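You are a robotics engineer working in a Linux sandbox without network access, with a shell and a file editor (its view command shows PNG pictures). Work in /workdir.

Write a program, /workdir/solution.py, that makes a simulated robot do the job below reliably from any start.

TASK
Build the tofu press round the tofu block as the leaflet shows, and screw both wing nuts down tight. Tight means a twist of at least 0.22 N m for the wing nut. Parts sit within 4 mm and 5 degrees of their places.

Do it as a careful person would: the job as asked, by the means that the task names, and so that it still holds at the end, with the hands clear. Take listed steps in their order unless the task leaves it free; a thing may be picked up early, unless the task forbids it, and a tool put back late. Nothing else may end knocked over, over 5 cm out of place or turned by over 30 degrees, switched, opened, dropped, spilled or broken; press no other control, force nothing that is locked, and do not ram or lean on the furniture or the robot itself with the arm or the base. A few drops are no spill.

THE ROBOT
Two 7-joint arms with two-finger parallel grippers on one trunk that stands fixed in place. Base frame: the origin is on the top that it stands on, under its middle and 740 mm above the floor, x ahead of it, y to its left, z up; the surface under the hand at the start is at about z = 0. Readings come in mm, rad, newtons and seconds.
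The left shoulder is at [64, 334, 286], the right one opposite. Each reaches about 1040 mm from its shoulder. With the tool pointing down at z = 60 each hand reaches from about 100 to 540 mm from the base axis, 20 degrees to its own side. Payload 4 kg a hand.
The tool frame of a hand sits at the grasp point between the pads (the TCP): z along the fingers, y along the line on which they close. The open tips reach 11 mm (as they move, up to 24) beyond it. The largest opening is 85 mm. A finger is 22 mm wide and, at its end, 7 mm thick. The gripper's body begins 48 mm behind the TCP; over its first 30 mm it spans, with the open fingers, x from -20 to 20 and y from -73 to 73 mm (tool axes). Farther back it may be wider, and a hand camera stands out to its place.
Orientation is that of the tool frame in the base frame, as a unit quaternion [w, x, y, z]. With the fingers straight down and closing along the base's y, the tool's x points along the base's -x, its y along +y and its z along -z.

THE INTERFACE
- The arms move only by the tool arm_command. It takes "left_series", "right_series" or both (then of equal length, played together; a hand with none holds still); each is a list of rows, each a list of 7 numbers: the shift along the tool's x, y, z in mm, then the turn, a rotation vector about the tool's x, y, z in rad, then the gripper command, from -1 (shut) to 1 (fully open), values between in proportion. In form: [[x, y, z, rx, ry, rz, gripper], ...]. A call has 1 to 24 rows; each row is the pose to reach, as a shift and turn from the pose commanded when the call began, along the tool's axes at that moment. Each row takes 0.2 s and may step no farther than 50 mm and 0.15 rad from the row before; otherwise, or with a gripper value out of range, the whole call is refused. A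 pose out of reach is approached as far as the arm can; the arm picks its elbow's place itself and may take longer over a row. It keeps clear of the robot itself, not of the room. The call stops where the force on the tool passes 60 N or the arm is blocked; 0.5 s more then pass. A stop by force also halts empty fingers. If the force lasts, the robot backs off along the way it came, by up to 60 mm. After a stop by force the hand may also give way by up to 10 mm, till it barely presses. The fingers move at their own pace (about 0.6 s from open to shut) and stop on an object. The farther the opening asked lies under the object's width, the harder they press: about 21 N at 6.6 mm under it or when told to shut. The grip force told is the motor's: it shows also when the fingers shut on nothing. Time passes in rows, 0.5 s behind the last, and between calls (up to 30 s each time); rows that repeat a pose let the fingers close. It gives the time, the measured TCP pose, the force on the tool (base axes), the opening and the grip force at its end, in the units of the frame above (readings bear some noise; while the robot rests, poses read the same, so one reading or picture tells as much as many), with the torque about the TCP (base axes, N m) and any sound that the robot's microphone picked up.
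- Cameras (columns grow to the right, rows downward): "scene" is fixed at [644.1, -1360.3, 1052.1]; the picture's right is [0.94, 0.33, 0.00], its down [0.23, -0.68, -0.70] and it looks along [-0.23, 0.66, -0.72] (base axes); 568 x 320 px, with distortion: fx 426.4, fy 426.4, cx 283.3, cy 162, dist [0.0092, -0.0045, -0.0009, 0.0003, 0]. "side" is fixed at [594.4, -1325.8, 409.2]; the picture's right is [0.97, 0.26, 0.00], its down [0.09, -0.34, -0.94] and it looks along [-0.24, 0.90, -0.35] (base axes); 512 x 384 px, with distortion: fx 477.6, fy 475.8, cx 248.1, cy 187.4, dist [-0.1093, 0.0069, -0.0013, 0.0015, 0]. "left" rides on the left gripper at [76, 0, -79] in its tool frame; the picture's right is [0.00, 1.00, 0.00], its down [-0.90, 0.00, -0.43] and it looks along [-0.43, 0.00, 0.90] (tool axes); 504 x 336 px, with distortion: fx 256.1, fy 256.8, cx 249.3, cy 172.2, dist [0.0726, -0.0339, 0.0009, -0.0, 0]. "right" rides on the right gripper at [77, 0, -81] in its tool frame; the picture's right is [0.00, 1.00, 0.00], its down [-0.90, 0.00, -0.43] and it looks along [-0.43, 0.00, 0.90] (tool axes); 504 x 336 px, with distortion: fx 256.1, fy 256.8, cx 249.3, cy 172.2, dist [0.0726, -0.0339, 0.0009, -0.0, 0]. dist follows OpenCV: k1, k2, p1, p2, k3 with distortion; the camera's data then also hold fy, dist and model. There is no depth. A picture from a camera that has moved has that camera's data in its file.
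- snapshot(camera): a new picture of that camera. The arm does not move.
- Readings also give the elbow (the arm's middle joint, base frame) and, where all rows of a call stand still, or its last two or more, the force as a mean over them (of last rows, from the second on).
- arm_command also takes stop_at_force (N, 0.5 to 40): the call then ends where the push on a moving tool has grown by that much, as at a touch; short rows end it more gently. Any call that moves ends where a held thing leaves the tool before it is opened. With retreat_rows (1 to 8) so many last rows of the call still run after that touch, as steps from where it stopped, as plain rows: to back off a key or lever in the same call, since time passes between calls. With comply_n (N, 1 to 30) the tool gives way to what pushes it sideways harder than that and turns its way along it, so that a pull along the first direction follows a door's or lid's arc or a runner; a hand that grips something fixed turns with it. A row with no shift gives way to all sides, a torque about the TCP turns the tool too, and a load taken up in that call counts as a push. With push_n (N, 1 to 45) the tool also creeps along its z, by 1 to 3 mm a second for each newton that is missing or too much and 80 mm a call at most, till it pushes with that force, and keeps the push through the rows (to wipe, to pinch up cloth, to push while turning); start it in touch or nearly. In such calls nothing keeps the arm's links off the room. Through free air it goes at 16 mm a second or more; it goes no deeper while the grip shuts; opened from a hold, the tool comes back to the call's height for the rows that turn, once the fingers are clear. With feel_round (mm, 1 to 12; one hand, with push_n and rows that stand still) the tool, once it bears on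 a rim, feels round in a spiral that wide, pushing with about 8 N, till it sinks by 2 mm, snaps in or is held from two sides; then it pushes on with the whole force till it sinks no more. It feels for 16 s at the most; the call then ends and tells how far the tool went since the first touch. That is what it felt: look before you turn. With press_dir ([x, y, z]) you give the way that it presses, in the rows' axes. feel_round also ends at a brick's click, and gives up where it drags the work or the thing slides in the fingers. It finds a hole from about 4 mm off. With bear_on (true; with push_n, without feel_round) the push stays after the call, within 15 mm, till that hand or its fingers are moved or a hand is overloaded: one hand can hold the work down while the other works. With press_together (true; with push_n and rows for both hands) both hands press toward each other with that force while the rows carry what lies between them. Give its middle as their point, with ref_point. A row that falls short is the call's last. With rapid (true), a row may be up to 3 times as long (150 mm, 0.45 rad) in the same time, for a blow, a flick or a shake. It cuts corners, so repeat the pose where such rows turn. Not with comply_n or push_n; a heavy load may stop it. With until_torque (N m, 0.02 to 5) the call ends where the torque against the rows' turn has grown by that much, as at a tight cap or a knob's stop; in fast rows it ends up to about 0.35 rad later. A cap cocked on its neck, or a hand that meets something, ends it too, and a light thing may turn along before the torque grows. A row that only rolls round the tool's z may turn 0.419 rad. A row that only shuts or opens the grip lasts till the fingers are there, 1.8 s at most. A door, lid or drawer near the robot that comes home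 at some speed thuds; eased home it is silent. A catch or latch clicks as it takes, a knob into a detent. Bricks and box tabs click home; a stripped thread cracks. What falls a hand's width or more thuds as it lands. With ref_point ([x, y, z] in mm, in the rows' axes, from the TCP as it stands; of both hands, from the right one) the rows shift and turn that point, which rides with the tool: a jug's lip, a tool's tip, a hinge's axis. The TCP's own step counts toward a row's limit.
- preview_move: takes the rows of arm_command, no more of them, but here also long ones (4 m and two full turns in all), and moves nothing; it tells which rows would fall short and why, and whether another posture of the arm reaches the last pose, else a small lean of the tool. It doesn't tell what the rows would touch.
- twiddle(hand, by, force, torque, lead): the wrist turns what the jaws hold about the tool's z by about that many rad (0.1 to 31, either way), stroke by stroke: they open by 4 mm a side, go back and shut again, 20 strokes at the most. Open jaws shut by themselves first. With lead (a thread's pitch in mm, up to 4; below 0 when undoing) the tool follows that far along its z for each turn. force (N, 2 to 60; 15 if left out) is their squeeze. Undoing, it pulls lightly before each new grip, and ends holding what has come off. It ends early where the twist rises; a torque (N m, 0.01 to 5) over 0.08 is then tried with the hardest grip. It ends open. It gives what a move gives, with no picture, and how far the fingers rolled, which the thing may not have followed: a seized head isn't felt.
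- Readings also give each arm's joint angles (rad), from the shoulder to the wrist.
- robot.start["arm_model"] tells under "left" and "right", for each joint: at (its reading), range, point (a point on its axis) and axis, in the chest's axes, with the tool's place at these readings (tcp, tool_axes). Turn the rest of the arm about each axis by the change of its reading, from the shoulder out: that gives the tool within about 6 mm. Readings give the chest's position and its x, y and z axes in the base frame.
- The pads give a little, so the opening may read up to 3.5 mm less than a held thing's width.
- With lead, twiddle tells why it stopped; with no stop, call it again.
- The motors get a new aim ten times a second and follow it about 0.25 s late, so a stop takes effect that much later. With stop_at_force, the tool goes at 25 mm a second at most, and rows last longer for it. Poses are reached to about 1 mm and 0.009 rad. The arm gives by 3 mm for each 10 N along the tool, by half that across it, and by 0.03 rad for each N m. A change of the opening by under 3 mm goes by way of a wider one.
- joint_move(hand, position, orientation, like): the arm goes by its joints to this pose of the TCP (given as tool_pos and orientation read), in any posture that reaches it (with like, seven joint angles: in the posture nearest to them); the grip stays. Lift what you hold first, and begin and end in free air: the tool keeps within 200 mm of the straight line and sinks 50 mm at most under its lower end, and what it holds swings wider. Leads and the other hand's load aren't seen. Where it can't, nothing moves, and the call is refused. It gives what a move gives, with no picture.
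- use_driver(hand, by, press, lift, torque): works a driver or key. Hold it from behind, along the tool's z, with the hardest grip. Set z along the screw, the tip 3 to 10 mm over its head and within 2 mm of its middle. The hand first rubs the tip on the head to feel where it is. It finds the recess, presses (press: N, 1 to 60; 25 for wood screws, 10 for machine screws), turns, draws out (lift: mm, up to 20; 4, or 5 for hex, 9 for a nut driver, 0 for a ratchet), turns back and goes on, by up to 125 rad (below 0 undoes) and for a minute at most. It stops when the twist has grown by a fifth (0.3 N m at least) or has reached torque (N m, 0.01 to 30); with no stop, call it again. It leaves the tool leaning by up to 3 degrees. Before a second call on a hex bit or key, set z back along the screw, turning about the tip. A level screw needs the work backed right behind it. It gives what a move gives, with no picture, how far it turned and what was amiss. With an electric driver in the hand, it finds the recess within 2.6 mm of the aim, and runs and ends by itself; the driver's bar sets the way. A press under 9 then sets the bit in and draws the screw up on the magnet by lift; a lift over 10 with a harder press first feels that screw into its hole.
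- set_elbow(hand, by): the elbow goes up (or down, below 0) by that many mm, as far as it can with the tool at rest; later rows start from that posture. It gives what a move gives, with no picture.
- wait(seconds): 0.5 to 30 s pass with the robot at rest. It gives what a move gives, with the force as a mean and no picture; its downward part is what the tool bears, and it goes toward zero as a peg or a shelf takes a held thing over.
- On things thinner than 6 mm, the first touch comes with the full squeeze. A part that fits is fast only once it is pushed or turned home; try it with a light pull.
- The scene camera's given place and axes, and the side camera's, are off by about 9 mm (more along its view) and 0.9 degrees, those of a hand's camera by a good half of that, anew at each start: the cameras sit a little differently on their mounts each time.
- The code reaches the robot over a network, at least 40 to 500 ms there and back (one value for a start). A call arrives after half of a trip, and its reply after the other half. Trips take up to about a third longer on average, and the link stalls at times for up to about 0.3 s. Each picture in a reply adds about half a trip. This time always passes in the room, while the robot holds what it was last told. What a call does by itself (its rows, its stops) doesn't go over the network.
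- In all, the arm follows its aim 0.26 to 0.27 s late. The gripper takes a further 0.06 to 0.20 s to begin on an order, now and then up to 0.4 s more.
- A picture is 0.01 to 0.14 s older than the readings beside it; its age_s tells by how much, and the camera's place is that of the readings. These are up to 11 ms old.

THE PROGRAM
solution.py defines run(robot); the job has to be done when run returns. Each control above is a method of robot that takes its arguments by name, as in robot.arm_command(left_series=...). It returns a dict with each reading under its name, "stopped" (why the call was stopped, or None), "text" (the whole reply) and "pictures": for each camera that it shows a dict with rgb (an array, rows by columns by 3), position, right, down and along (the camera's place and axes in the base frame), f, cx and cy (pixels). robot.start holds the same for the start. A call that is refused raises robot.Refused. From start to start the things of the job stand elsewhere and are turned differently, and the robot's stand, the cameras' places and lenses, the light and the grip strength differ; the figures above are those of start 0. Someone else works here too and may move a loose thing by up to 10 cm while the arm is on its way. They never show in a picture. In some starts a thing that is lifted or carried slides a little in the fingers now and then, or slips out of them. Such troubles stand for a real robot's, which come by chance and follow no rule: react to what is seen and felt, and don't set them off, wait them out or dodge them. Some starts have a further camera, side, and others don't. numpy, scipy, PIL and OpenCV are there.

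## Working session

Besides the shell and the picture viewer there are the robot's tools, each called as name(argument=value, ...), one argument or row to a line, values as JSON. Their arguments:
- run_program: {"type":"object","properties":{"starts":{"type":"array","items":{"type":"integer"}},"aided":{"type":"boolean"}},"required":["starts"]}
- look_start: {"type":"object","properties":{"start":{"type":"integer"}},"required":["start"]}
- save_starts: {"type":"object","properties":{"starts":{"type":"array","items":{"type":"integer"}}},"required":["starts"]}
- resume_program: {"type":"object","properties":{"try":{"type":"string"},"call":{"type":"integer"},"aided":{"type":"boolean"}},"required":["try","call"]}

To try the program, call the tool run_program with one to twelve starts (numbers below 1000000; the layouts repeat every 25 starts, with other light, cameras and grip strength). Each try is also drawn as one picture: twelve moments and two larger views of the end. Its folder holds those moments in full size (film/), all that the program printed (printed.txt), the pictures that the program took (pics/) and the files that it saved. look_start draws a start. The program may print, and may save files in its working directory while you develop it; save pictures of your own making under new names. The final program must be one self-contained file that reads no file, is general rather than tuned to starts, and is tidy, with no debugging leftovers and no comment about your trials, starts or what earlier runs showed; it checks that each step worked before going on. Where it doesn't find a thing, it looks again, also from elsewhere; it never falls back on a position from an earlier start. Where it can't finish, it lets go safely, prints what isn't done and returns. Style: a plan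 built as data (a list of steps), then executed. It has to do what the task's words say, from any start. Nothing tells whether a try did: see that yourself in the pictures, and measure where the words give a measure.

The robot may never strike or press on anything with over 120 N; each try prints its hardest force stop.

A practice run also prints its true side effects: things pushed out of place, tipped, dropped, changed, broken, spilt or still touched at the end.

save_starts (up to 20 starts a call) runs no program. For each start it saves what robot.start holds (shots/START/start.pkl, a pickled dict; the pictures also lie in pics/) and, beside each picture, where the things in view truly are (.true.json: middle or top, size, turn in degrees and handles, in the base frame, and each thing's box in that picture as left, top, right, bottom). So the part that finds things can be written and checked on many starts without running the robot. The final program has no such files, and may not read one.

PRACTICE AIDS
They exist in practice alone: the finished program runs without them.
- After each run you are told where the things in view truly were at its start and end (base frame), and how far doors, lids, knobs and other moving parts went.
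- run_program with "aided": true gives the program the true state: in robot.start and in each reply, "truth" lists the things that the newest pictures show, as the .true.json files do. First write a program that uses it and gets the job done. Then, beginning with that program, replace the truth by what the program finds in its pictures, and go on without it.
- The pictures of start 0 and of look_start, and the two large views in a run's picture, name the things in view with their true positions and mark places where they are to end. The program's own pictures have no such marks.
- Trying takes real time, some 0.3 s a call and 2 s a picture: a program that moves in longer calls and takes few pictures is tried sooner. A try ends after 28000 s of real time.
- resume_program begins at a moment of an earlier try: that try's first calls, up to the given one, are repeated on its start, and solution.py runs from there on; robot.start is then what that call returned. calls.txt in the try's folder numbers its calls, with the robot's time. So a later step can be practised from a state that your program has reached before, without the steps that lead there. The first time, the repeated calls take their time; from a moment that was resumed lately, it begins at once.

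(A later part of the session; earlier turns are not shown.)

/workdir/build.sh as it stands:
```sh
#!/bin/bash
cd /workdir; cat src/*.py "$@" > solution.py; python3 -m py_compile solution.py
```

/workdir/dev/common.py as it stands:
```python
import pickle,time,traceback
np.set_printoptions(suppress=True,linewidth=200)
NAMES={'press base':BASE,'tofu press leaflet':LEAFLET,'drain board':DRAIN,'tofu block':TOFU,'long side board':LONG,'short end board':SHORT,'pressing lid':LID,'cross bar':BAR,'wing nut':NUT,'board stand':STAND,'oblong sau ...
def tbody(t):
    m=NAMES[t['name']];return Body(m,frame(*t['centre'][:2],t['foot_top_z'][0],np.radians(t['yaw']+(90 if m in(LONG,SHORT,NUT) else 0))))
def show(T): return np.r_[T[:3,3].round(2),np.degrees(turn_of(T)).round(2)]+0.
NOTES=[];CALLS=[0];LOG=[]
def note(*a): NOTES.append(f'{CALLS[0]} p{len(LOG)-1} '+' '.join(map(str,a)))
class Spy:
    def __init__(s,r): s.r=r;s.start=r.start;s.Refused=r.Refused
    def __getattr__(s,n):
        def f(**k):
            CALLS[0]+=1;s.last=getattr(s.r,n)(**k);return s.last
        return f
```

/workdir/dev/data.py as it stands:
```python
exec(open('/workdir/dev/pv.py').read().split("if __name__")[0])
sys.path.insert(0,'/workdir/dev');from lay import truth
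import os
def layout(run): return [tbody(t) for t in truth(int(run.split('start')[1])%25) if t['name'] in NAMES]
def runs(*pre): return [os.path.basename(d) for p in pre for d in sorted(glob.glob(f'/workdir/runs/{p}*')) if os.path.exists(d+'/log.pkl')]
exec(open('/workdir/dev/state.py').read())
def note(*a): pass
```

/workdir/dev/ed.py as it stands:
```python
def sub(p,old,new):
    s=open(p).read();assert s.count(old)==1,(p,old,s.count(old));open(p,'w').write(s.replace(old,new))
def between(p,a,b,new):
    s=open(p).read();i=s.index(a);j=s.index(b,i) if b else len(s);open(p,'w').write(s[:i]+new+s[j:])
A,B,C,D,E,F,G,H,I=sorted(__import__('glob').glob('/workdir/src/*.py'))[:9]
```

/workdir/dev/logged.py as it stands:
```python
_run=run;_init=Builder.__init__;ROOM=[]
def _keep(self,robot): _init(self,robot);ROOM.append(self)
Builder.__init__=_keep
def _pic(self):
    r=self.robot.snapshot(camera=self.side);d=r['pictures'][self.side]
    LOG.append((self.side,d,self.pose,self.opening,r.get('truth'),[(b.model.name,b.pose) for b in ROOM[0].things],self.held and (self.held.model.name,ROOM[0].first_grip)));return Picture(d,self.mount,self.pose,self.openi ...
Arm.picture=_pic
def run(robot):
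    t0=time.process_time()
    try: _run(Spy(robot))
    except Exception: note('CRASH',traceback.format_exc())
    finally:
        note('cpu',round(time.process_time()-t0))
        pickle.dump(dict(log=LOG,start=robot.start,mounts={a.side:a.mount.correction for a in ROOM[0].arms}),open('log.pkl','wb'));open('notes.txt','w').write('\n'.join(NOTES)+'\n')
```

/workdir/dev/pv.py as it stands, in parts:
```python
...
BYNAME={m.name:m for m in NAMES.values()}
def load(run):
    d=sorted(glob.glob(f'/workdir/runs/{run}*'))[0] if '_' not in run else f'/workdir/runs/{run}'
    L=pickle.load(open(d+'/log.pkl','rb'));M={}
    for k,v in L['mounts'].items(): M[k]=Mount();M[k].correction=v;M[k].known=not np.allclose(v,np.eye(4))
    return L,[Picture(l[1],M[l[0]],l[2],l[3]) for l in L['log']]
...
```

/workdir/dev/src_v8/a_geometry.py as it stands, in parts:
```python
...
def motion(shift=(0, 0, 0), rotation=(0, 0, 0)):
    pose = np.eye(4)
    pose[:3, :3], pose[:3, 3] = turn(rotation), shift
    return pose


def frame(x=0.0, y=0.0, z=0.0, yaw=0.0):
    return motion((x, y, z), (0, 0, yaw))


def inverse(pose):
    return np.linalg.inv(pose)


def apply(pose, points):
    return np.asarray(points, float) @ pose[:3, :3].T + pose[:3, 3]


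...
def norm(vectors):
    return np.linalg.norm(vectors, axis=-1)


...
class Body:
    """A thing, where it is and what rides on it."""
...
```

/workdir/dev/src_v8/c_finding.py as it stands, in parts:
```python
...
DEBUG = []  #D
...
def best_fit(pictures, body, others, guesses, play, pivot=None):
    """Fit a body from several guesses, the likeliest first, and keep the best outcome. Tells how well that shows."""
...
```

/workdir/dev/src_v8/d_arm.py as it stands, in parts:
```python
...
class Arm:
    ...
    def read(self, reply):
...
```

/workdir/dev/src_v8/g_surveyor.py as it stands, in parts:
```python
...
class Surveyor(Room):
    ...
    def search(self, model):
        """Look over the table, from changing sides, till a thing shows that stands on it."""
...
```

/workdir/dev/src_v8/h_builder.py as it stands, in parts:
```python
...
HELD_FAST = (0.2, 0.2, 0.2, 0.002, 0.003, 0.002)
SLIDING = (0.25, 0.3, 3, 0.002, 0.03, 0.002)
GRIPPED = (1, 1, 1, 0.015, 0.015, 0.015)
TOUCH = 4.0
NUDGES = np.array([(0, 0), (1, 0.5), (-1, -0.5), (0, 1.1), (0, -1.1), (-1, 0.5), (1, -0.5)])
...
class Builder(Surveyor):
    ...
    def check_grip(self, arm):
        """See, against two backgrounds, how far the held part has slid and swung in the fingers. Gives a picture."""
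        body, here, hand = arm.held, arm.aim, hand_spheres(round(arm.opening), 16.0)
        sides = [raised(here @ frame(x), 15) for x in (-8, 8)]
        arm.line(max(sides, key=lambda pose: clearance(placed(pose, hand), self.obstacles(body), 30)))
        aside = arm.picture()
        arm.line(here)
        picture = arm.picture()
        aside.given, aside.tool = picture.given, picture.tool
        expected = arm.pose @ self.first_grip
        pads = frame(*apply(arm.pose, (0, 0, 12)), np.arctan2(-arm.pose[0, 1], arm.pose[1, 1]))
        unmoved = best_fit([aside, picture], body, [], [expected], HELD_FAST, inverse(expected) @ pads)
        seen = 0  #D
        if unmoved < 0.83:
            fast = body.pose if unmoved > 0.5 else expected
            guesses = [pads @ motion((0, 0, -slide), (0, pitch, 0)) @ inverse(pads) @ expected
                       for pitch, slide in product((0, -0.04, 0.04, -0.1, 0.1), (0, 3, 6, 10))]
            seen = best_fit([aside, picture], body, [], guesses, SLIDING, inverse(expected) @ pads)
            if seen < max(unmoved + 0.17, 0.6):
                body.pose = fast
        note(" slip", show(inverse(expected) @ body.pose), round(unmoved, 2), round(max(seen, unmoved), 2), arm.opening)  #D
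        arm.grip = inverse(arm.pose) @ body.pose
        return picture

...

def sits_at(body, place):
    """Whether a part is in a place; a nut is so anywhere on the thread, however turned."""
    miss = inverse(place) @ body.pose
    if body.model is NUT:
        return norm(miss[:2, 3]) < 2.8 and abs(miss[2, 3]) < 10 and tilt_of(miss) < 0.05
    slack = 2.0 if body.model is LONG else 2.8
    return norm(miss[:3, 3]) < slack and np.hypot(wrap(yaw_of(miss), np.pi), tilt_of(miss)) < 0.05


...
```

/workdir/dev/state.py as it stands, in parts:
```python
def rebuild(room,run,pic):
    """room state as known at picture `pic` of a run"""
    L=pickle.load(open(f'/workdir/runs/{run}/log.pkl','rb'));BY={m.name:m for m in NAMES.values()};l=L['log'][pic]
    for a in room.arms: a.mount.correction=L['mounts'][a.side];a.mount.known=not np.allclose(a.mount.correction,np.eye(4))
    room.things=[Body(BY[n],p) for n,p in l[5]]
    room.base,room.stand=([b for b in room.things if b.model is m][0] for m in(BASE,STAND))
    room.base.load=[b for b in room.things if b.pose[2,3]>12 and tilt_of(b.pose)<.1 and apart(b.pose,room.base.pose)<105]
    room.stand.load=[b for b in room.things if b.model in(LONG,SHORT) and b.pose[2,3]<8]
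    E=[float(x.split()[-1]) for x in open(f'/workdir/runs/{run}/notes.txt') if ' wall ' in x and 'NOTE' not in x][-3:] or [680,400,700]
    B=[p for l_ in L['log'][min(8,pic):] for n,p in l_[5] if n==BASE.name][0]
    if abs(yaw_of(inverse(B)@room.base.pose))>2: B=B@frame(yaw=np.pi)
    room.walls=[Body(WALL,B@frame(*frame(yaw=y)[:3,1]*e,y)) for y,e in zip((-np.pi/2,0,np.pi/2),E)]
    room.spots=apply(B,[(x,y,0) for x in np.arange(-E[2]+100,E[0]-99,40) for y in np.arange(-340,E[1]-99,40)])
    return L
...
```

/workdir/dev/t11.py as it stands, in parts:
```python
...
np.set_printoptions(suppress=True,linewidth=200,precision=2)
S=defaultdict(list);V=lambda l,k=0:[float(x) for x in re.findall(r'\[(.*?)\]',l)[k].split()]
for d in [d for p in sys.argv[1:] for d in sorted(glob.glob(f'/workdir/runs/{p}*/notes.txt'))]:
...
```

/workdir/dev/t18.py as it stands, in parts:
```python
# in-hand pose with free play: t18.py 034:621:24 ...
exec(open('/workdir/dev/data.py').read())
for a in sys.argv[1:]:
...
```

View /workdir/pics/z.png

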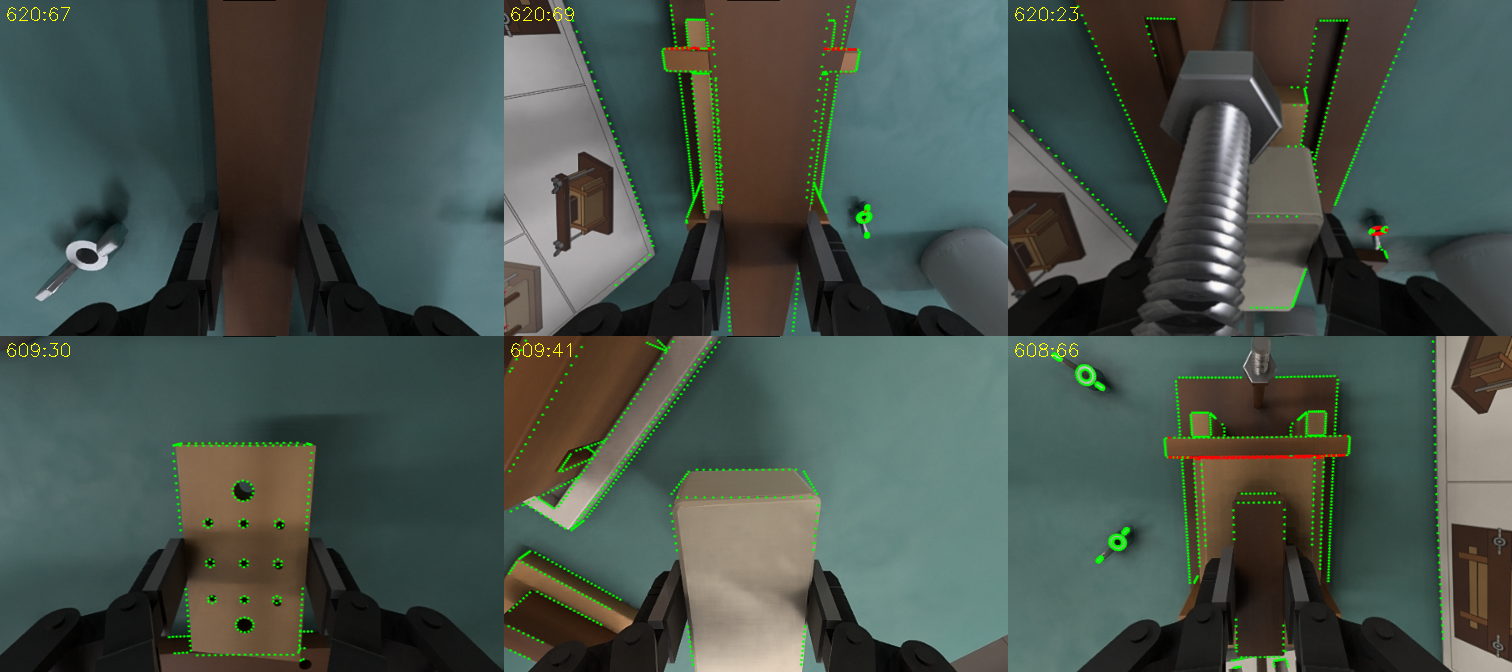

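```bash
cd /workdir && cat > /tmp/e.py <<'EOF'
exec(open('/workdir/dev/ed.py').read())
sub(H,"SLIDING = (0.25, 0.3, 3, 0.002, 0.03, 0.002)\n","SLIDING = (0.25, 0.3, 3, 0.002, 0.03, 0.002)\nSHOVED = (2, 0.3, 3, 0.002, 0.03, 0.002)\n")
between(H,"        expected = arm.pose @ self.first_grip\n","        arm.grip = inverse(arm.pose) @ body.pose\n","""        body.pose = pose_in_hand([aside, picture], body.model, self.first_grip)
""")
sub(H,"def sits_at(body, place):",'''def pose_in_hand(pictures, model, grip):
    """Where a part is that was gripped so; it counts as moved in the fingers only if that shows much better."""
    def outcome(play, slips):
        guesses = [pads @ motion((x, 0, -slide), (0, pitch, 0)) @ inverse(pads) @ expected for x, pitch, slide in slips]
        return best_fit(pictures, body, [], guesses, play, inverse(expected) @ pads), body.pose

    tool = pictures[-1].tool
    expected, pads = tool @ grip, frame(*apply(tool, (0, 0, 12)), np.arctan2(-tool[0, 1], tool[1, 1]))
    body, swings = Body(model, expected), (0, -0.04, 0.04, -0.1, 0.1, -0.17, 0.17)
    unmoved, pose = outcome(HELD_FAST, [(0, 0, 0)])
    pose = pose if unmoved > 0.5 else expected
    seen = best = 0  #D
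    if unmoved < 0.83:
        seen, slid = outcome(SLIDING, product([0], swings, (0, 3, 6, 10)))
        pose = slid if seen > max(unmoved + 0.17, 0.6) else pose
        if seen < 0.68:
            best, shoved = outcome(SHOVED, product((-2, 2, -5, 5), swings[:5], (-3, 1, 5, 9)))
            pose = shoved if best > 0.85 else pose
    note(" slip", show(inverse(expected) @ pose), round(unmoved, 2), round(max(seen, unmoved), 2), round(best, 2))  #D
    return pose


def sits_at(body, place):''')
EOF
python3 /tmp/e.py; ./build.sh dev/common.py dev/logged.py; cat > dev/t19.py <<'EOF'
# pose_in_hand on all logged grip checks: prints those that differ from the log
exec(open('/workdir/dev/data.py').read());import re
def one(run):
    global note
    L,P=load(run);out=[];n=0;t0=time.time()
    for line in open(f'/workdir/runs/{run}/notes.txt'):
        if ' slip ' not in line: continue
        i=int(line.split()[1][1:]);old=np.array(re.search(r'\[(.*?)\]',line)[1].split(),float);l=L['log'][i];a,p=P[i-1],P[i];a.given,a.tool=p.given,p.tool
        got=[];note=lambda *x:got.extend(x);pose_in_hand([a,p],BYNAME[l[6][0]],l[6][1]);n+=1
        if np.abs(got[1]-old).max()>.3: out.append(f'{run} p{i} {l[6][0]} old {line.split("slip")[1].strip()} new {" ".join(map(str,got[1:]))}')
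    return '\n'.join(out+[f'{run} {n} checks {time.time()-t0:.0f}s'])
from multiprocessing import Pool
for o in Pool(2).imap(one,runs(*sys.argv[1:])): print(re.sub(' +',' ',o),flush=True)
EOF
head -5 dev/vis.py | cut -c1-200; OMP_NUM_THREADS=1 timeout 570 python3 dev/t19.py 034 028 027
```

```text
import sys,pickle,time;sys.path.insert(0,'/workdir')
import glob
for f in sorted(glob.glob('/workdir/src/*.py')): exec(compile(open(f).read(),f,'exec'))
NAMES={'press base':BASE,'tofu press leaflet':LEAFLET,'drain board':DRAIN,'tofu block':TOFU,'long side board':LONG,'short end board':SHORT,'pressing lid':LID,'cross bar':BAR,'wing nut':NUT,'board stan
def tbody(t):
034_start602 10 checks 1s
034_start603 10 checks 4s
034_start608 10 checks 1s
034_start609 13 checks 4s
034_start610 10 checks 2s
034_start612 11 checks 1s
034_start613 10 checks 1s
034_start617 10 checks 1s
034_start620 p69 cross bar old [0. 0. 0. 0. 0. 0.] 0.18 0.57 29.9 new [ 3.36 -0. 0.27 0.05 -12.92 -0.6 ] 0.18 0.88 0
034_start620 p71 cross bar old [ 2.29 0.03 0.25 0.02 -10.04 -0.35] 0.25 0.87 29.9 new [ 0.95 0.05 -0.22 0.02 -9.94 -0.32] 0.25 0.9 0
034_start620 11 checks 4s
034_start621 p26 long side board old [ 0.39 0.02 0.22 0.01 -0.19 -0.09] 0.52 0.6 12.0 new [-0.83 -0.26 -9.36 0.06 -2.46 -0.14] 0.52 0.61 0.89
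034_start621 p28 long side board old [0. 0. 0. 0. 0. 0.] 0.48 0.62 12.0 new [-2. -0.68 -8.12 0.01 -1.22 -0.06] 0.48 0.62 0.89
034_start621 p30 long side board old [-0.13 -0.07 0.01 -0.03 0.02 -0.02] 0.53 0.64 12.0 new [ -0.11 -0.48 -11.03 -0.01 -2.83 0.04] 0.53 0.64 0.86
034_start621 14 checks 12s
034_start622 10 checks 2s
034_start623 10 checks 3s
028_start500 10 checks 1s
028_start501 10 checks 2s
028_start504 10 checks 1s
028_start505 10 checks 1s
028_start506 10 checks 1s
028_start507 10 checks 0s
028_start511 10 checks 1s
028_start514 11 checks 2s
028_start515 10 checks 3s
028_start516 10 checks 1s
028_start518 11 checks 2s
028_start519 10 checks 1s
027_start402 p44 long side board old [-0.02 0.74 0.19 0.01 0. -0.18] 0.67 0.82 12.1 new [ 8.64 0.72 4.31 -0.01 -7.81 -0.02] 0.67 0.85 0
027_start402 11 checks 1s
027_start403 11 checks 3s
027_start408 10 checks 1s
027_start409 11 checks 2s
027_start410 10 checks 3s
027_start412 p85 wing nut old [0. 0. 0. 0. 0. 0.] 0.42 0.58 15.7 new [-1.72 -3.52 -0.06 -9.62 4.65 -0.01] 0.42 0.78 0
027_start412 11 checks 1s
027_start413 10 checks 1s
027_start417 10 checks 2s
027_start421 10 checks 1s
027_start422 10 checks 0s
027_start423 10 checks 1s
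027_start424 10 checks 2s
```

```bash
cd /workdir && cat > /tmp/e.py <<'EOF'
exec(open('/workdir/dev/ed.py').read())
between(H,"def pose_in_hand(","def sits_at(body, place):",'''def pose_in_hand(pictures, model, grip):
    """Where a part is that was gripped so; it counts as moved in the fingers only if that shows much better."""
    def outcome(play, shoves, pitches, slides=(0, 3, 6, 10)):
        guesses = [pads @ motion((x, 0, -slide), (0, pitch, 0)) @ inverse(pads) @ expected
                   for x, pitch, slide in product(shoves, pitches, slides)]
        return best_fit(pictures, body, [], guesses, play, inverse(expected) @ pads), body.pose

    tool = pictures[-1].tool
    expected, pads = tool @ grip, frame(*apply(tool, (0, 0, 12)), np.arctan2(-tool[0, 1], tool[1, 1]))
    body, swings = Body(model, expected), (0, -0.04, 0.04, -0.1, 0.1)
    unmoved, fast = outcome(HELD_FAST, [0], [0], [0])
    seen, slid = outcome(SLIDING, [0], swings) if unmoved < 0.83 else (unmoved, fast)
    DEBUG.append((round(unmoved, 2), round(seen, 2)))  #D
    if max(seen, unmoved) < 0.68:
        for mishap in ((SLIDING, [0], (-0.17, 0.17)), (SHOVED, (-2, 2, -5, 5), swings)):
            clear, pose = outcome(*mishap)
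            if clear > 0.85:
                return pose
    return slid if seen > max(unmoved + 0.17, 0.6) else fast if unmoved > 0.5 else expected


''')
sub(H,"""self.first_grip)
        arm.grip =""","""self.first_grip)
        note(" slip", show(inverse(arm.pose @ self.first_grip) @ body.pose), *DEBUG.pop(), arm.opening)  #D
        arm.grip =""")
EOF
python3 /tmp/e.py; ./build.sh dev/common.py dev/logged.py; cat > dev/t19.py <<'EOF'
# pose_in_hand on all logged grip checks: prints those that differ from the log or from the truth
exec(open('/workdir/dev/data.py').read());import re
def one(run):
    L,P=load(run);out=[];n=0;t0=time.time()
    for line in open(f'/workdir/runs/{run}/notes.txt'):
        if ' slip ' not in line: continue
        i=int(line.split()[1][1:]);old=np.array(re.search(r'\[(.*?)\]',line)[1].split(),float);l=L['log'][i];a,p=P[i-1],P[i];a.given,a.tool=p.given,p.tool
        m=BYNAME[l[6][0]];pose=pose_in_hand([a,p],m,l[6][1]);n+=1;exp=l[2]@l[6][1];new=show(inverse(exp)@pose);sc=DEBUG.pop();mid=(0,0,m.height/2)
        T=[t for t in l[4] or [] if t['name']==m.name and norm(apply(pose,mid)-t['centre'])<25];off=T and (apply(inverse(pose),T[0]['centre'])-mid).round(1)
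        if np.abs(new-old).max()>.3 or T and norm(off)>2: out.append(f'{run} p{i} {l[6][0]} old {line.split("slip")[1].strip()} new {new} {sc[0]} {sc[1]} truth off {off} tilt {T and T[0]["tilt"]}')
    return '\n'.join(out+[f'{run[9:]}:{n}'])
from multiprocessing import Pool
for o in Pool(2).imap(one,runs(*sys.argv[1:])): print(re.sub(' +',' ',o),flush=True,end=' ')
EOF
OMP_NUM_THREADS=1 timeout 570 python3 dev/t19.py 034 028 027 029 026
```

```text
602:10 603:10 608:10 609:13 610:10 612:11 613:10 617:10 034_start620 p69 cross bar old [0. 0. 0. 0. 0. 0.] 0.18 0.57 29.9 new [ 3.36 -0. 0.27 0.05 -12.92 -0.6 ] 0.18 0.57 truth off [] tilt []
620:11 034_start621 p26 long side board old [ 0.39 0.02 0.22 0.01 -0.19 -0.09] 0.52 0.6 12.0 new [-0.8 -0.26 -9.4 0.06 -2.5 -0.14] 0.52 0.6 truth off [] tilt []
034_start621 p28 long side board old [0. 0. 0. 0. 0. 0.] 0.48 0.62 12.0 new [-1.64 -0.59 -8.5 0.02 -1.5 -0.12] 0.48 0.62 truth off [] tilt []
034_start621 p30 long side board old [-0.13 -0.07 0.01 -0.03 0.02 -0.02] 0.53 0.64 12.0 new [ -0.05 -0.48 -11.08 -0.01 -2.88 0.04] 0.53 0.64 truth off [] tilt []
621:14 622:10 623:10 500:10 501:10 504:10 505:10 506:10 507:10 511:10 514:11 515:10 516:10 518:11 519:10 402:11 403:11 408:10 409:11 410:10 412:11 413:10 417:10 421:10 422:10 423:10 424:10 029_start330 p12 drain board old [ 0.22 -0.5 0.34 0. 0.11 0.05] 0.56 0.59 52.5 new [ 0.22 -0.5 0.34 0. 0.11 0.05] 0.56 0.59 truth off [ 4. 0.5 -20.9] tilt 0
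029_start330 p47 short end board old [-0.22 0.55 -0.22 0.02 -0.11 -0.15] 0.6 0.77 12.0 new [-0.22 0.55 -0.22 0.02 -0.11 -0.15] 0.6 0.77 truth off [-2.3 -0.6 -8.7] tilt 6
029_start330 p51 short end board old [ 0.6 0.73 -5.04 0. -0.5 0.01] 0.43 0.8 12.0 new [ 0.6 0.73 -5.04 -0. -0.5 0.01] 0.43 0.8 truth off [ 0.3 -0.8 -2.4] tilt 1
330:19 333:17 335:12 336:10 029_start339 p18 tofu block old [-0.23 -0.27 -1.11 0.02 0. 0.02] 0.62 0.8 52.0 new [-0.23 -0.27 -1.11 0.02 -0. 0.02] 0.62 0.8 truth off [-0.4 0.5 2.5] tilt 0
029_start339 p92 long side board old [-10.12 -0.43 1.22 -0.03 7.6 0. ] 0.45 0.82 11.8 new [-10.12 -0.43 1.22 -0.03 7.6 -0. ] 0.45 0.82 truth off [ 5.6 0.5 -7.8] tilt 5
339:15 029_start342 p72 short end board old [-0.57 0.14 3.68 0. 0.6 -0.02] 0.46 0.9 11.9 new [-0.57 0.14 3.68 -0. 0.6 -0.02] 0.46 0.9 truth off [-1.4 -0.3 -3.6] tilt 0
342:12 029_start345 p72 wing nut old [ 0.19 0.62 -0.35 0.03 0. -0.02] 0.8 0.9 16.6 new [ 0.19 0.62 -0.35 0.03 -0. -0.02] 0.8 0.9 truth off [-0.5 -1. -1.8] tilt 0
345:10 348:14 026_start303 p14 drain board old [ 0.17 0.46 1.53 0. 0.04 -0.11] 0.45 1.0 56.6 new [ 0.52 0.46 0.92 0.01 -0.21 -0.07] 0.99 0.99 truth off [-0.2 0.2 -0.9] tilt 0
026_start303 p29 tofu block old [ 0. 0.36 0.85 -0.01 -0.17 -0.09] 0.59 0.87 52.1 new [ 0.03 0.37 0.21 -0.01 -0.06 -0.05] 0.86 0.86 truth off [-0.1 -0.5 0.1] tilt 0
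026_start303 p75 long side board old [ 0.18 -0.28 -1.04 0.03 0.21 -0.11] 0.45 0.91 72.4 new [-0.06 -0.58 -0.65 -0.04 0.19 -0.19] 0.87 0.87 truth off [ 0. -0.4 0.7] tilt 90
303:5 026_start305 p12 drain board old [-0.04 -0.49 0.92 0. 0.04 -0.05] 0.65 1.0 56.8 new [-0.15 -0.44 0.6 0.02 0.01 -0.06] 0.99 0.99 truth off [-0.4 0.3 -0.9] tilt 0
026_start305 p18 tofu block old [ 0.33 0.08 1.01 -0.01 0.34 -0.03] 0.75 0.84 51.9 new [ 0.28 -0.02 0.08 0. -0.01 -0. ] 0.8 0.84 truth off [-0.5 -0.3 1.2] tilt 0
026_start305 p24 long side board old [ 0.97 0.16 1.3 0.18 -0.54 -0.05] 0.69 0.92 12.1 new [-0.37 0.28 0.09 0.1 0.25 0.07] 0.88 0.88 truth off [-0. -0.3 -0.2] tilt 0
026_start305 p30 long side board old [-0.53 0.7 -0.86 0.3 0.82 0.04] 0.46 0.86 11.9 new [ 0.39 0.55 -0.13 0.27 0.1 0.01] 0.81 0.86 truth off [0.3 0.5 0.1] tilt 1
026_start305 p47 short end board old [-0.22 0.15 0.28 -0.12 0.42 -0.01] 0.77 0.93 12.3 new [ 0.09 0.11 0.08 -0.1 0.21 -0.01] 0.93 0.93 truth off [ 0.1 -0.7 -0.3] tilt 1
026_start305 p71 short end board old [-1.25 -0.2 0.44 -0.01 0.03 0.36] 0.33 0.86 67.8 new [-0.96 -0.51 0.39 -0.01 0.1 0.23] 0.89 0.89 truth off [-0.6 -0.3 -0.2] tilt 90
026_start305 p86 short end board old [ 1.13 0.02 4.64 0. -0.88 -0.01] 0.26 0.35 11.9 new [ 0. -0. 0. 0. -0. -0.] 0.23 0.35 truth off [23.9 0.4 5.2] tilt 21
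026_start305 p88 short end board old [ 3.91 -0.04 5.45 0. -3.41 -0.01] 0.22 0.35 11.9 new [ 0. 0. 0. -0. 0. -0.] 0.22 0.35 truth off [24.1 0.2 4.7] tilt 20
026_start305 p90 short end board old [ 0.87 -0.16 4.71 0. -0.93 -0.01] 0.26 0.34 11.9 new [ 0. 0. -0. -0. 0. 0.] 0.27 0.34 truth off [23.8 -0.1 5.3] tilt 18
026_start305 p92 short end board old [10.53 -0.28 0.85 0. -6.57 -0.02] 0.22 0.25 11.9 new [ 0. 0. 0. 0. -0. 0.] 0.22 0.25 truth off [24.3 -0.5 4.7] tilt 70
026_start305 p103 short end board old [ 1.71 -0.17 -1.65 0. -1.35 0.04] 0.99 0.99 12.0 new [-0.01 -0.13 -0.03 -0. 0. 0.01] 0.99 0.99 truth off [ 1.4 0. -1.3] tilt 2
026_start305 p105 short end board old [ 1.86 0.11 -0.85 0. -1.46 0.03] 0.99 0.98 12.0 new [ 0.29 0.05 0.07 0. -0.07 0.04] 0.97 0.97 truth off [ 1.3 0.8 -1.2] tilt 2
026_start305 p113 pressing lid old [ 0.13 0.22 0.95 -0.01 -0.05 -0.01] 0.77 0.91 22.1 new [ 0.26 0.15 0.4 -0.01 -0. -0.02] 0.91 0.91 truth off [-0.5 -0.2 0. ] tilt 0
026_start305 p146 wing nut old [-0.03 -0.49 0.78 -0.03 0.05 -0.01] 0.57 0.8 45.9 new [-0.3 -0.34 0.46 -0.02 0.02 -0. ] 0.86 0.86 truth off [-0.9 0.1 0.1] tilt 2
305:17 026_start307 p21 drain board old [-0.56 -0.03 0.92 0. -0.1 0.07] 0.7 0.99 56.9 new [-0.52 -0.04 0.57 -0. -0.14 0.06] 0.99 0.99 truth off [ 0.6 -0.2 -0.2] tilt 179
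026_start307 p32 tofu block old [-0.05 0.23 -1.22 -0.01 3.98 -0.01] 0.6 0.88 52.1 new [ 0.43 0.06 0.22 0. -0.05 -0.01] 0.74 0.88 truth off [ 0. -0.5 1.2] tilt 0
026_start307 p38 long side board old [-1.13 -0.19 1.29 0.07 0.75 0.08] 0.83 0.89 12.2 new [ 0.22 -0.18 0.21 0.03 -0.08 0.04] 0.8 0.89 truth off [-0.7 0.1 0.1] tilt 0
026_start307 p44 long side board old [-1.28 0.13 1.75 0.02 0.85 -0.02] 0.78 0.88 12.0 new [ 0.47 0.08 0.27 0.01 -0.19 -0.04] 0.84 0.84 truth off [-1. 0.1 0.5] tilt 0
026_start307 p59 short end board old [-0.67 0.46 -0.28 -0.01 0.2 0.45] 0.76 0.87 67.8 new [-0.52 0.24 -0.16 0.01 0.12 0.11] 0.86 0.86 truth off [ 0.1 0.3 -0.7] tilt 90
026_start307 p93 short end board old [ 0.32 0.01 0.96 0.03 -0.58 -0.05] 0.95 0.97 12.1 new [-0.39 -0.02 0.21 0.02 0.1 -0.03] 0.85 0.85 truth off [-0.1 0.4 0.3] tilt 0
026_start307 p99 short end board old [ 1.01 0.41 -0.05 0.03 -0.01 0.19] 0.68 0.88 68.0 new [ 0.36 0.46 -0.12 -0.01 -0.07 0.13] 0.85 0.85 truth off [-0.1 -0.3 -0.3] tilt 90
026_start307 p110 short end board old [ 0.55 -0.03 0.25 0. -0.43 0.04] 0.95 0.96 12.0 new [ 0.11 -0.03 -0.03 -0. -0.03 0.04] 0.95 0.95 truth off [-0.4 0.2 0.1] tilt 0
026_start307 p115 short end board old [ 0.33 -0.19 0.36 0.08 -0.52 0.03] 0.77 0.95 12.0 new [-0.09 -0.2 0.11 0.06 -0.25 0.03] 0.95 0.95 truth off [ 0.2 -0.1 -0.3] tilt 0
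026_start307 p121 pressing lid old [-0.19 0.02 1.18 -0.01 0.31 0.04] 0.75 0.92 21.9 new [-0.27 -0.12 0.3 -0. 0.03 0.01] 0.8 0.92 truth off [0.4 0.3 0.7] tilt 0
026_start307 p127 cross bar old [ 0.09 0.31 0.6 0. -0.34 -0.03] 0.88 0.94 30.2 new [ 0.01 0.24 0.11 -0. -0.05 -0.08] 0.94 0.94 truth off [-0.6 -0.3 -0.4] tilt 0
026_start307 p142 wing nut old [ 0.27 -0.44 0.32 0. -0.73 0.01] 0.65 0.9 46.3 new [ 0.01 -0.4 0.04 -0.01 0. -0. ] 0.89 0.89 truth off [ 0.5 -0.1 -0.3] tilt 0
026_start307 p150 wing nut old [-0.37 0.02 0.59 0. 1.44 0. ] 0.86 0.99 45.8 new [-0.21 -0. 0.21 -0.01 0.03 -0.01] 0.99 0.99 truth off [ 0.5 -0.6 0.4] tilt 0
307:16 026_start309 p27 tofu block old [ 0.07 0.14 -1.71 0. -0.15 -0.04] 0.47 0.72 53.9 new [ 0.25 0.24 -0.29 -0.01 0.09 0.05] 0.59 0.72 truth off [0.2 0.2 0.7] tilt 7
026_start309 p32 tofu block old [ 0.25 -0.01 0.95 0. 0.35 0.03] 0.83 0.84 51.8 new [0.22 0.01 0.12 0. 0.1 0.01] 0.86 0.86 truth off [-0.8 0. 1.2] tilt 0
026_start309 p48 long side board old [-0.04 -0.29 0.68 -0.04 0.07 -0.02] 0.78 0.87 12.2 new [ 0.03 -0.29 0.29 -0.04 0.03 -0. ] 0.88 0.88 truth off [ 1. -0.5 0.3] tilt 0
309:4 026_start311 p21 tofu block old [ 0. 0.18 0.61 0. -0.34 0. ] 0.85 0.91 52.0 new [-0.06 0.16 0.14 -0. -0.04 -0.01] 0.88 0.88 truth off [0.2 0.1 0.4] tilt 0
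026_start311 p48 short end board old [ 0.63 -0.5 -0.22 0.17 0.06 -0.31] 0.56 0.91 68.1 new [ 0.18 -0.62 -0.1 0.09 0.11 -0.18] 0.84 0.84 truth off [-0.7 -0.3 0.1] tilt 90
026_start311 p59 short end board old [-0.15 -0.49 0.69 0.06 -0.1 0.06] 0.58 1.0 12.1 new [-0.07 -0.42 0.3 0.02 0.11 0.11] 0.99 0.99 truth off [-0.4 0.5 0.2] tilt 1
026_start311 p65 short end board old [ 0.26 0.22 0.89 0.04 -0.39 0.08] 0.72 0.92 11.9 new [-0.37 0.19 0.3 0.04 0.03 0.08] 0.84 0.84 truth off [ 0.8 -0.2 -0.5] tilt 0
026_start311 p93 wing nut old [ 0.25 -0.24 -0.29 -0.01 -0.7 0. ] 0.84 0.84 45.8 new [ 0.07 -0.2 -0.22 -0.01 0. -0. ] 0.88 0.88 truth off [ 0.2 -0.2 0.2] tilt 1
311:9 026_start312 p18 tofu block old [ 0.28 -0.5 0.52 0.02 -0.03 -0.05] 0.58 0.89 51.9 new [ 0.2 -0.36 0.05 0.03 -0.03 -0.05] 0.84 0.84 truth off [-0.2 -0.8 0.4] tilt 0
026_start312 p42 long side board old [-0.77 0.26 1.23 0.05 0.81 -0.05] 0.8 0.94 11.9 new [ 0.43 0.23 0.19 0.06 -0.03 -0.04] 0.86 0.86 truth off [ 0.1 -0. 0. ] tilt 1
312:5 026_start314 p18 tofu block old [-0.09 0.29 0.86 -0.01 0.39 -0.04] 0.72 0.82 51.8 new [-0.07 0.14 0.11 -0.01 0.09 0.01] 0.84 0.84 truth off [-0.1 -0.7 0.5] tilt 0
026_start314 p33 long side board old [-1.14 -0.12 0.93 -0.02 0.87 -0.03] 0.92 0.97 12.0 new [-0.18 -0.14 -0.05 -0.02 0.12 -0.03] 0.96 0.96 truth off [-0.4 -0.4 -0.1] tilt 0
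026_start314 p39 long side board old [ 2.87 -0.55 4.1 0.01 -2.5 0.03] 0.58 0.85 11.9 new [-0.12 -0.46 0.04 0.01 0.1 0.09] 0.82 0.85 truth off [0.5 0.7 0.3] tilt 1
026_start314 p53 short end board old [-0.11 0.06 2.06 0.02 0.11 -0.02] 0.8 0.88 11.9 new [-0.32 0.03 0.23 0.02 0.1 -0.01] 0.96 0.96 truth off [0.4 0.2 0.1] tilt 0
026_start314 p78 cross bar old [-0.18 -0.3 0.98 0. 0.73 -0.09] 0.82 0.97 29.9 new [-0.02 -0.31 0.16 -0. 0.09 -0.08] 0.93 0.93 truth off [-0.6 0.1 -0.1] tilt 0
026_start314 p94 wing nut old [-0.54 -0.35 -0.03 -0.02 1.21 -0.01] 0.77 0.92 45.8 new [-0.15 -0.28 0.16 0. 0.02 0.01] 0.96 0.96 truth off [-0.2 0.2 -0.3] tilt 1
026_start314 p102 wing nut old [-0.38 -0.16 -0.44 0. 1.47 0. ] 0.91 0.96 46.0 new [ 0.18 -0.11 -0.13 0. 0.03 0. ] 0.95 0.95 truth off [ 0.3 -0.3 -0.5] tilt 0
314:11 026_start316 p18 tofu block old [ 0.39 -0.21 0.92 0. -0.23 0.01] 0.73 0.85 51.9 new [ 0.36 -0.16 0.28 0.01 -0.04 0.01] 0.85 0.85 truth off [-0.2 0.2 0.5] tilt 0
026_start316 p44 long side board old [ 1.43 0.48 -1.92 0.02 -0.86 0.16] 0.5 0.96 12.5 new [ 0.18 0.45 -0.54 0.02 0.11 0.21] 0.94 0.94 truth off [0.1 0.1 0.4] tilt 0
026_start316 p50 long side board old [-0.29 -0.57 0.58 0.05 0.17 0.02] 0.62 0.88 12.1 new [ 0.09 -0.5 0.2 0.03 -0.07 0.05] 0.86 0.86 truth off [-0.6 0.9 0.2] tilt 0
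026_start316 p56 short end board old [-0.14 0.34 4.12 0.05 0.67 -0.01] 0.62 0.82 12.0 new [-0.46 0.04 0.28 0.1 0.06 0.08] 0.74 0.82 truth off [-0.3 0.2 0. ] tilt 1
026_start316 p83 cross bar old [-0.08 0.22 0.31 0. 0.35 0. ] 0.93 0.97 29.9 new [-0. 0.21 0.03 -0. 0.02 0. ] 0.95 0.95 truth off [ 0.2 0.4 -0. ] tilt 0
026_start316 p102 wing nut old [-0.06 0.05 0.22 -0.01 -1.17 -0.01] 0.82 0.89 45.7 new [-0.31 0.04 0.22 -0. 0.03 -0. ] 0.87 0.87 truth off [-1.2 -0. -1.1] tilt 1
026_start316 p110 wing nut old [-1.76 -0.58 0.33 -0.01 5.1 -0.01] 0.55 0.89 45.9 new [ 0.07 -0.26 0.13 -0.01 -0.02 -0. ] 0.75 0.89 truth off [ 0.7 0.6 -0.4] tilt 1
026_start316 p112 wing nut old [-1.28 -0.53 0.21 -0.01 3.76 0.01] 0.71 0.9 45.9 new [ 0.05 -0.4 0.08 -0.02 -0.01 -0. ] 0.85 0.85 truth off [0.9 0.9 0.2] tilt 5
026_start316 p114 wing nut old [ 0.93 -0.68 0.14 -0.01 -2.54 -0.01] 0.6 0.85 45.9 new [ 0.07 -0.34 0.14 -0.02 -0.01 -0. ] 0.79 0.85 truth off [0.5 0.1 0.4] tilt 4
316:13 026_start317 p45 long side board old [-0.38 -0.16 1.32 0.05 0.29 -0.05] 0.68 0.86 12.1 new [ 0.46 -0.18 0.44 0.04 -0.23 -0.03] 0.86 0.86 truth off [-0. 0.4 -0.2] tilt 1
026_start317 p51 long side board old [-0.65 0.01 0.85 0.04 0.11 0.05] 0.71 0.88 12.0 new [-0.33 -0.02 0.37 0.03 -0.08 0.06] 0.83 0.88 truth off [ 0.8 0.8 -0.6] tilt 0
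317:4 026_start320 p12 drain board old [-0.28 -0.3 0.93 -0.01 0.23 0.15] 0.84 1.0 57.1 new [-0.08 -0.3 0.52 -0.02 -0. 0.11] 1.0 1.0 truth off [ 0.3 0.4 -0.1] tilt 0
026_start320 p18 tofu block old [-0.2 -0.13 1.55 0.01 3.17 -0.05] 0.85 0.94 51.9 new [ 0.08 -0.06 0.02 0. -0.02 -0.1 ] 0.84 0.84 truth off [0.4 0.2 0.3] tilt 1
026_start320 p44 long side board old [ 0.05 -0.29 -0.76 -0.02 -0.05 -0.16] 0.92 0.98 11.9 new [-0.36 -0.24 -0.14 -0.02 0.13 -0.15] 0.98 0.98 truth off [0.2 0.2 0.1] tilt 0
026_start320 p50 long side board old [-0.49 -0.43 -2.27 0. -0.28 -0.06] 0.62 0.95 12.0 new [-0.49 -0.43 -2.27 0. -0.28 -0.06] 0.72 0.95 truth off [ 1.4 0.4 -1.5] tilt 1
026_start320 p71 short end board old [ 0.25 0.62 0.71 0.06 -0.36 -0.15] 0.67 0.94 12.0 new [-0.1 0.6 0.32 0.07 -0.14 -0.14] 0.93 0.93 truth off [0.2 0. 0. ] tilt 1
026_start320 p127 cross bar old [ 0.34 -0.62 0.27 0. -0.54 -0.02] 0.39 0.91 29.8 new [ 0.12 -0.55 0.05 0. -0.1 -0.03] 0.83 0.91 truth off [ 0.4 0.5 -0.6] tilt 0
026_start320 p142 wing nut old [ 0.6 0.32 0.27 1.18 0.01 -0.03] 0.69 0.82 17.3 new [ 0.25 -0.16 0.11 0. 0. 0.01] 0.73 0.82 truth off [-0.1 -0.8 0.3] tilt 7
026_start320 p147 wing nut old [-0.32 0.53 0.79 0.01 1.34 0. ] 0.46 0.94 46.0 new [-0.24 0.35 0.23 0.01 0.01 0. ] 0.81 0.94 truth off [ 0.6 -0.3 0.3] tilt 1
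026_start320 p155 wing nut old [-0.58 0.22 0.17 0.99 0. 0. ] 0.72 0.94 17.2 new [-0.51 -0.02 0.06 -0.02 -0.01 0.01] 0.88 0.88 truth off [ 0.9 -0.4 -0.7] tilt 0
320:11 
```

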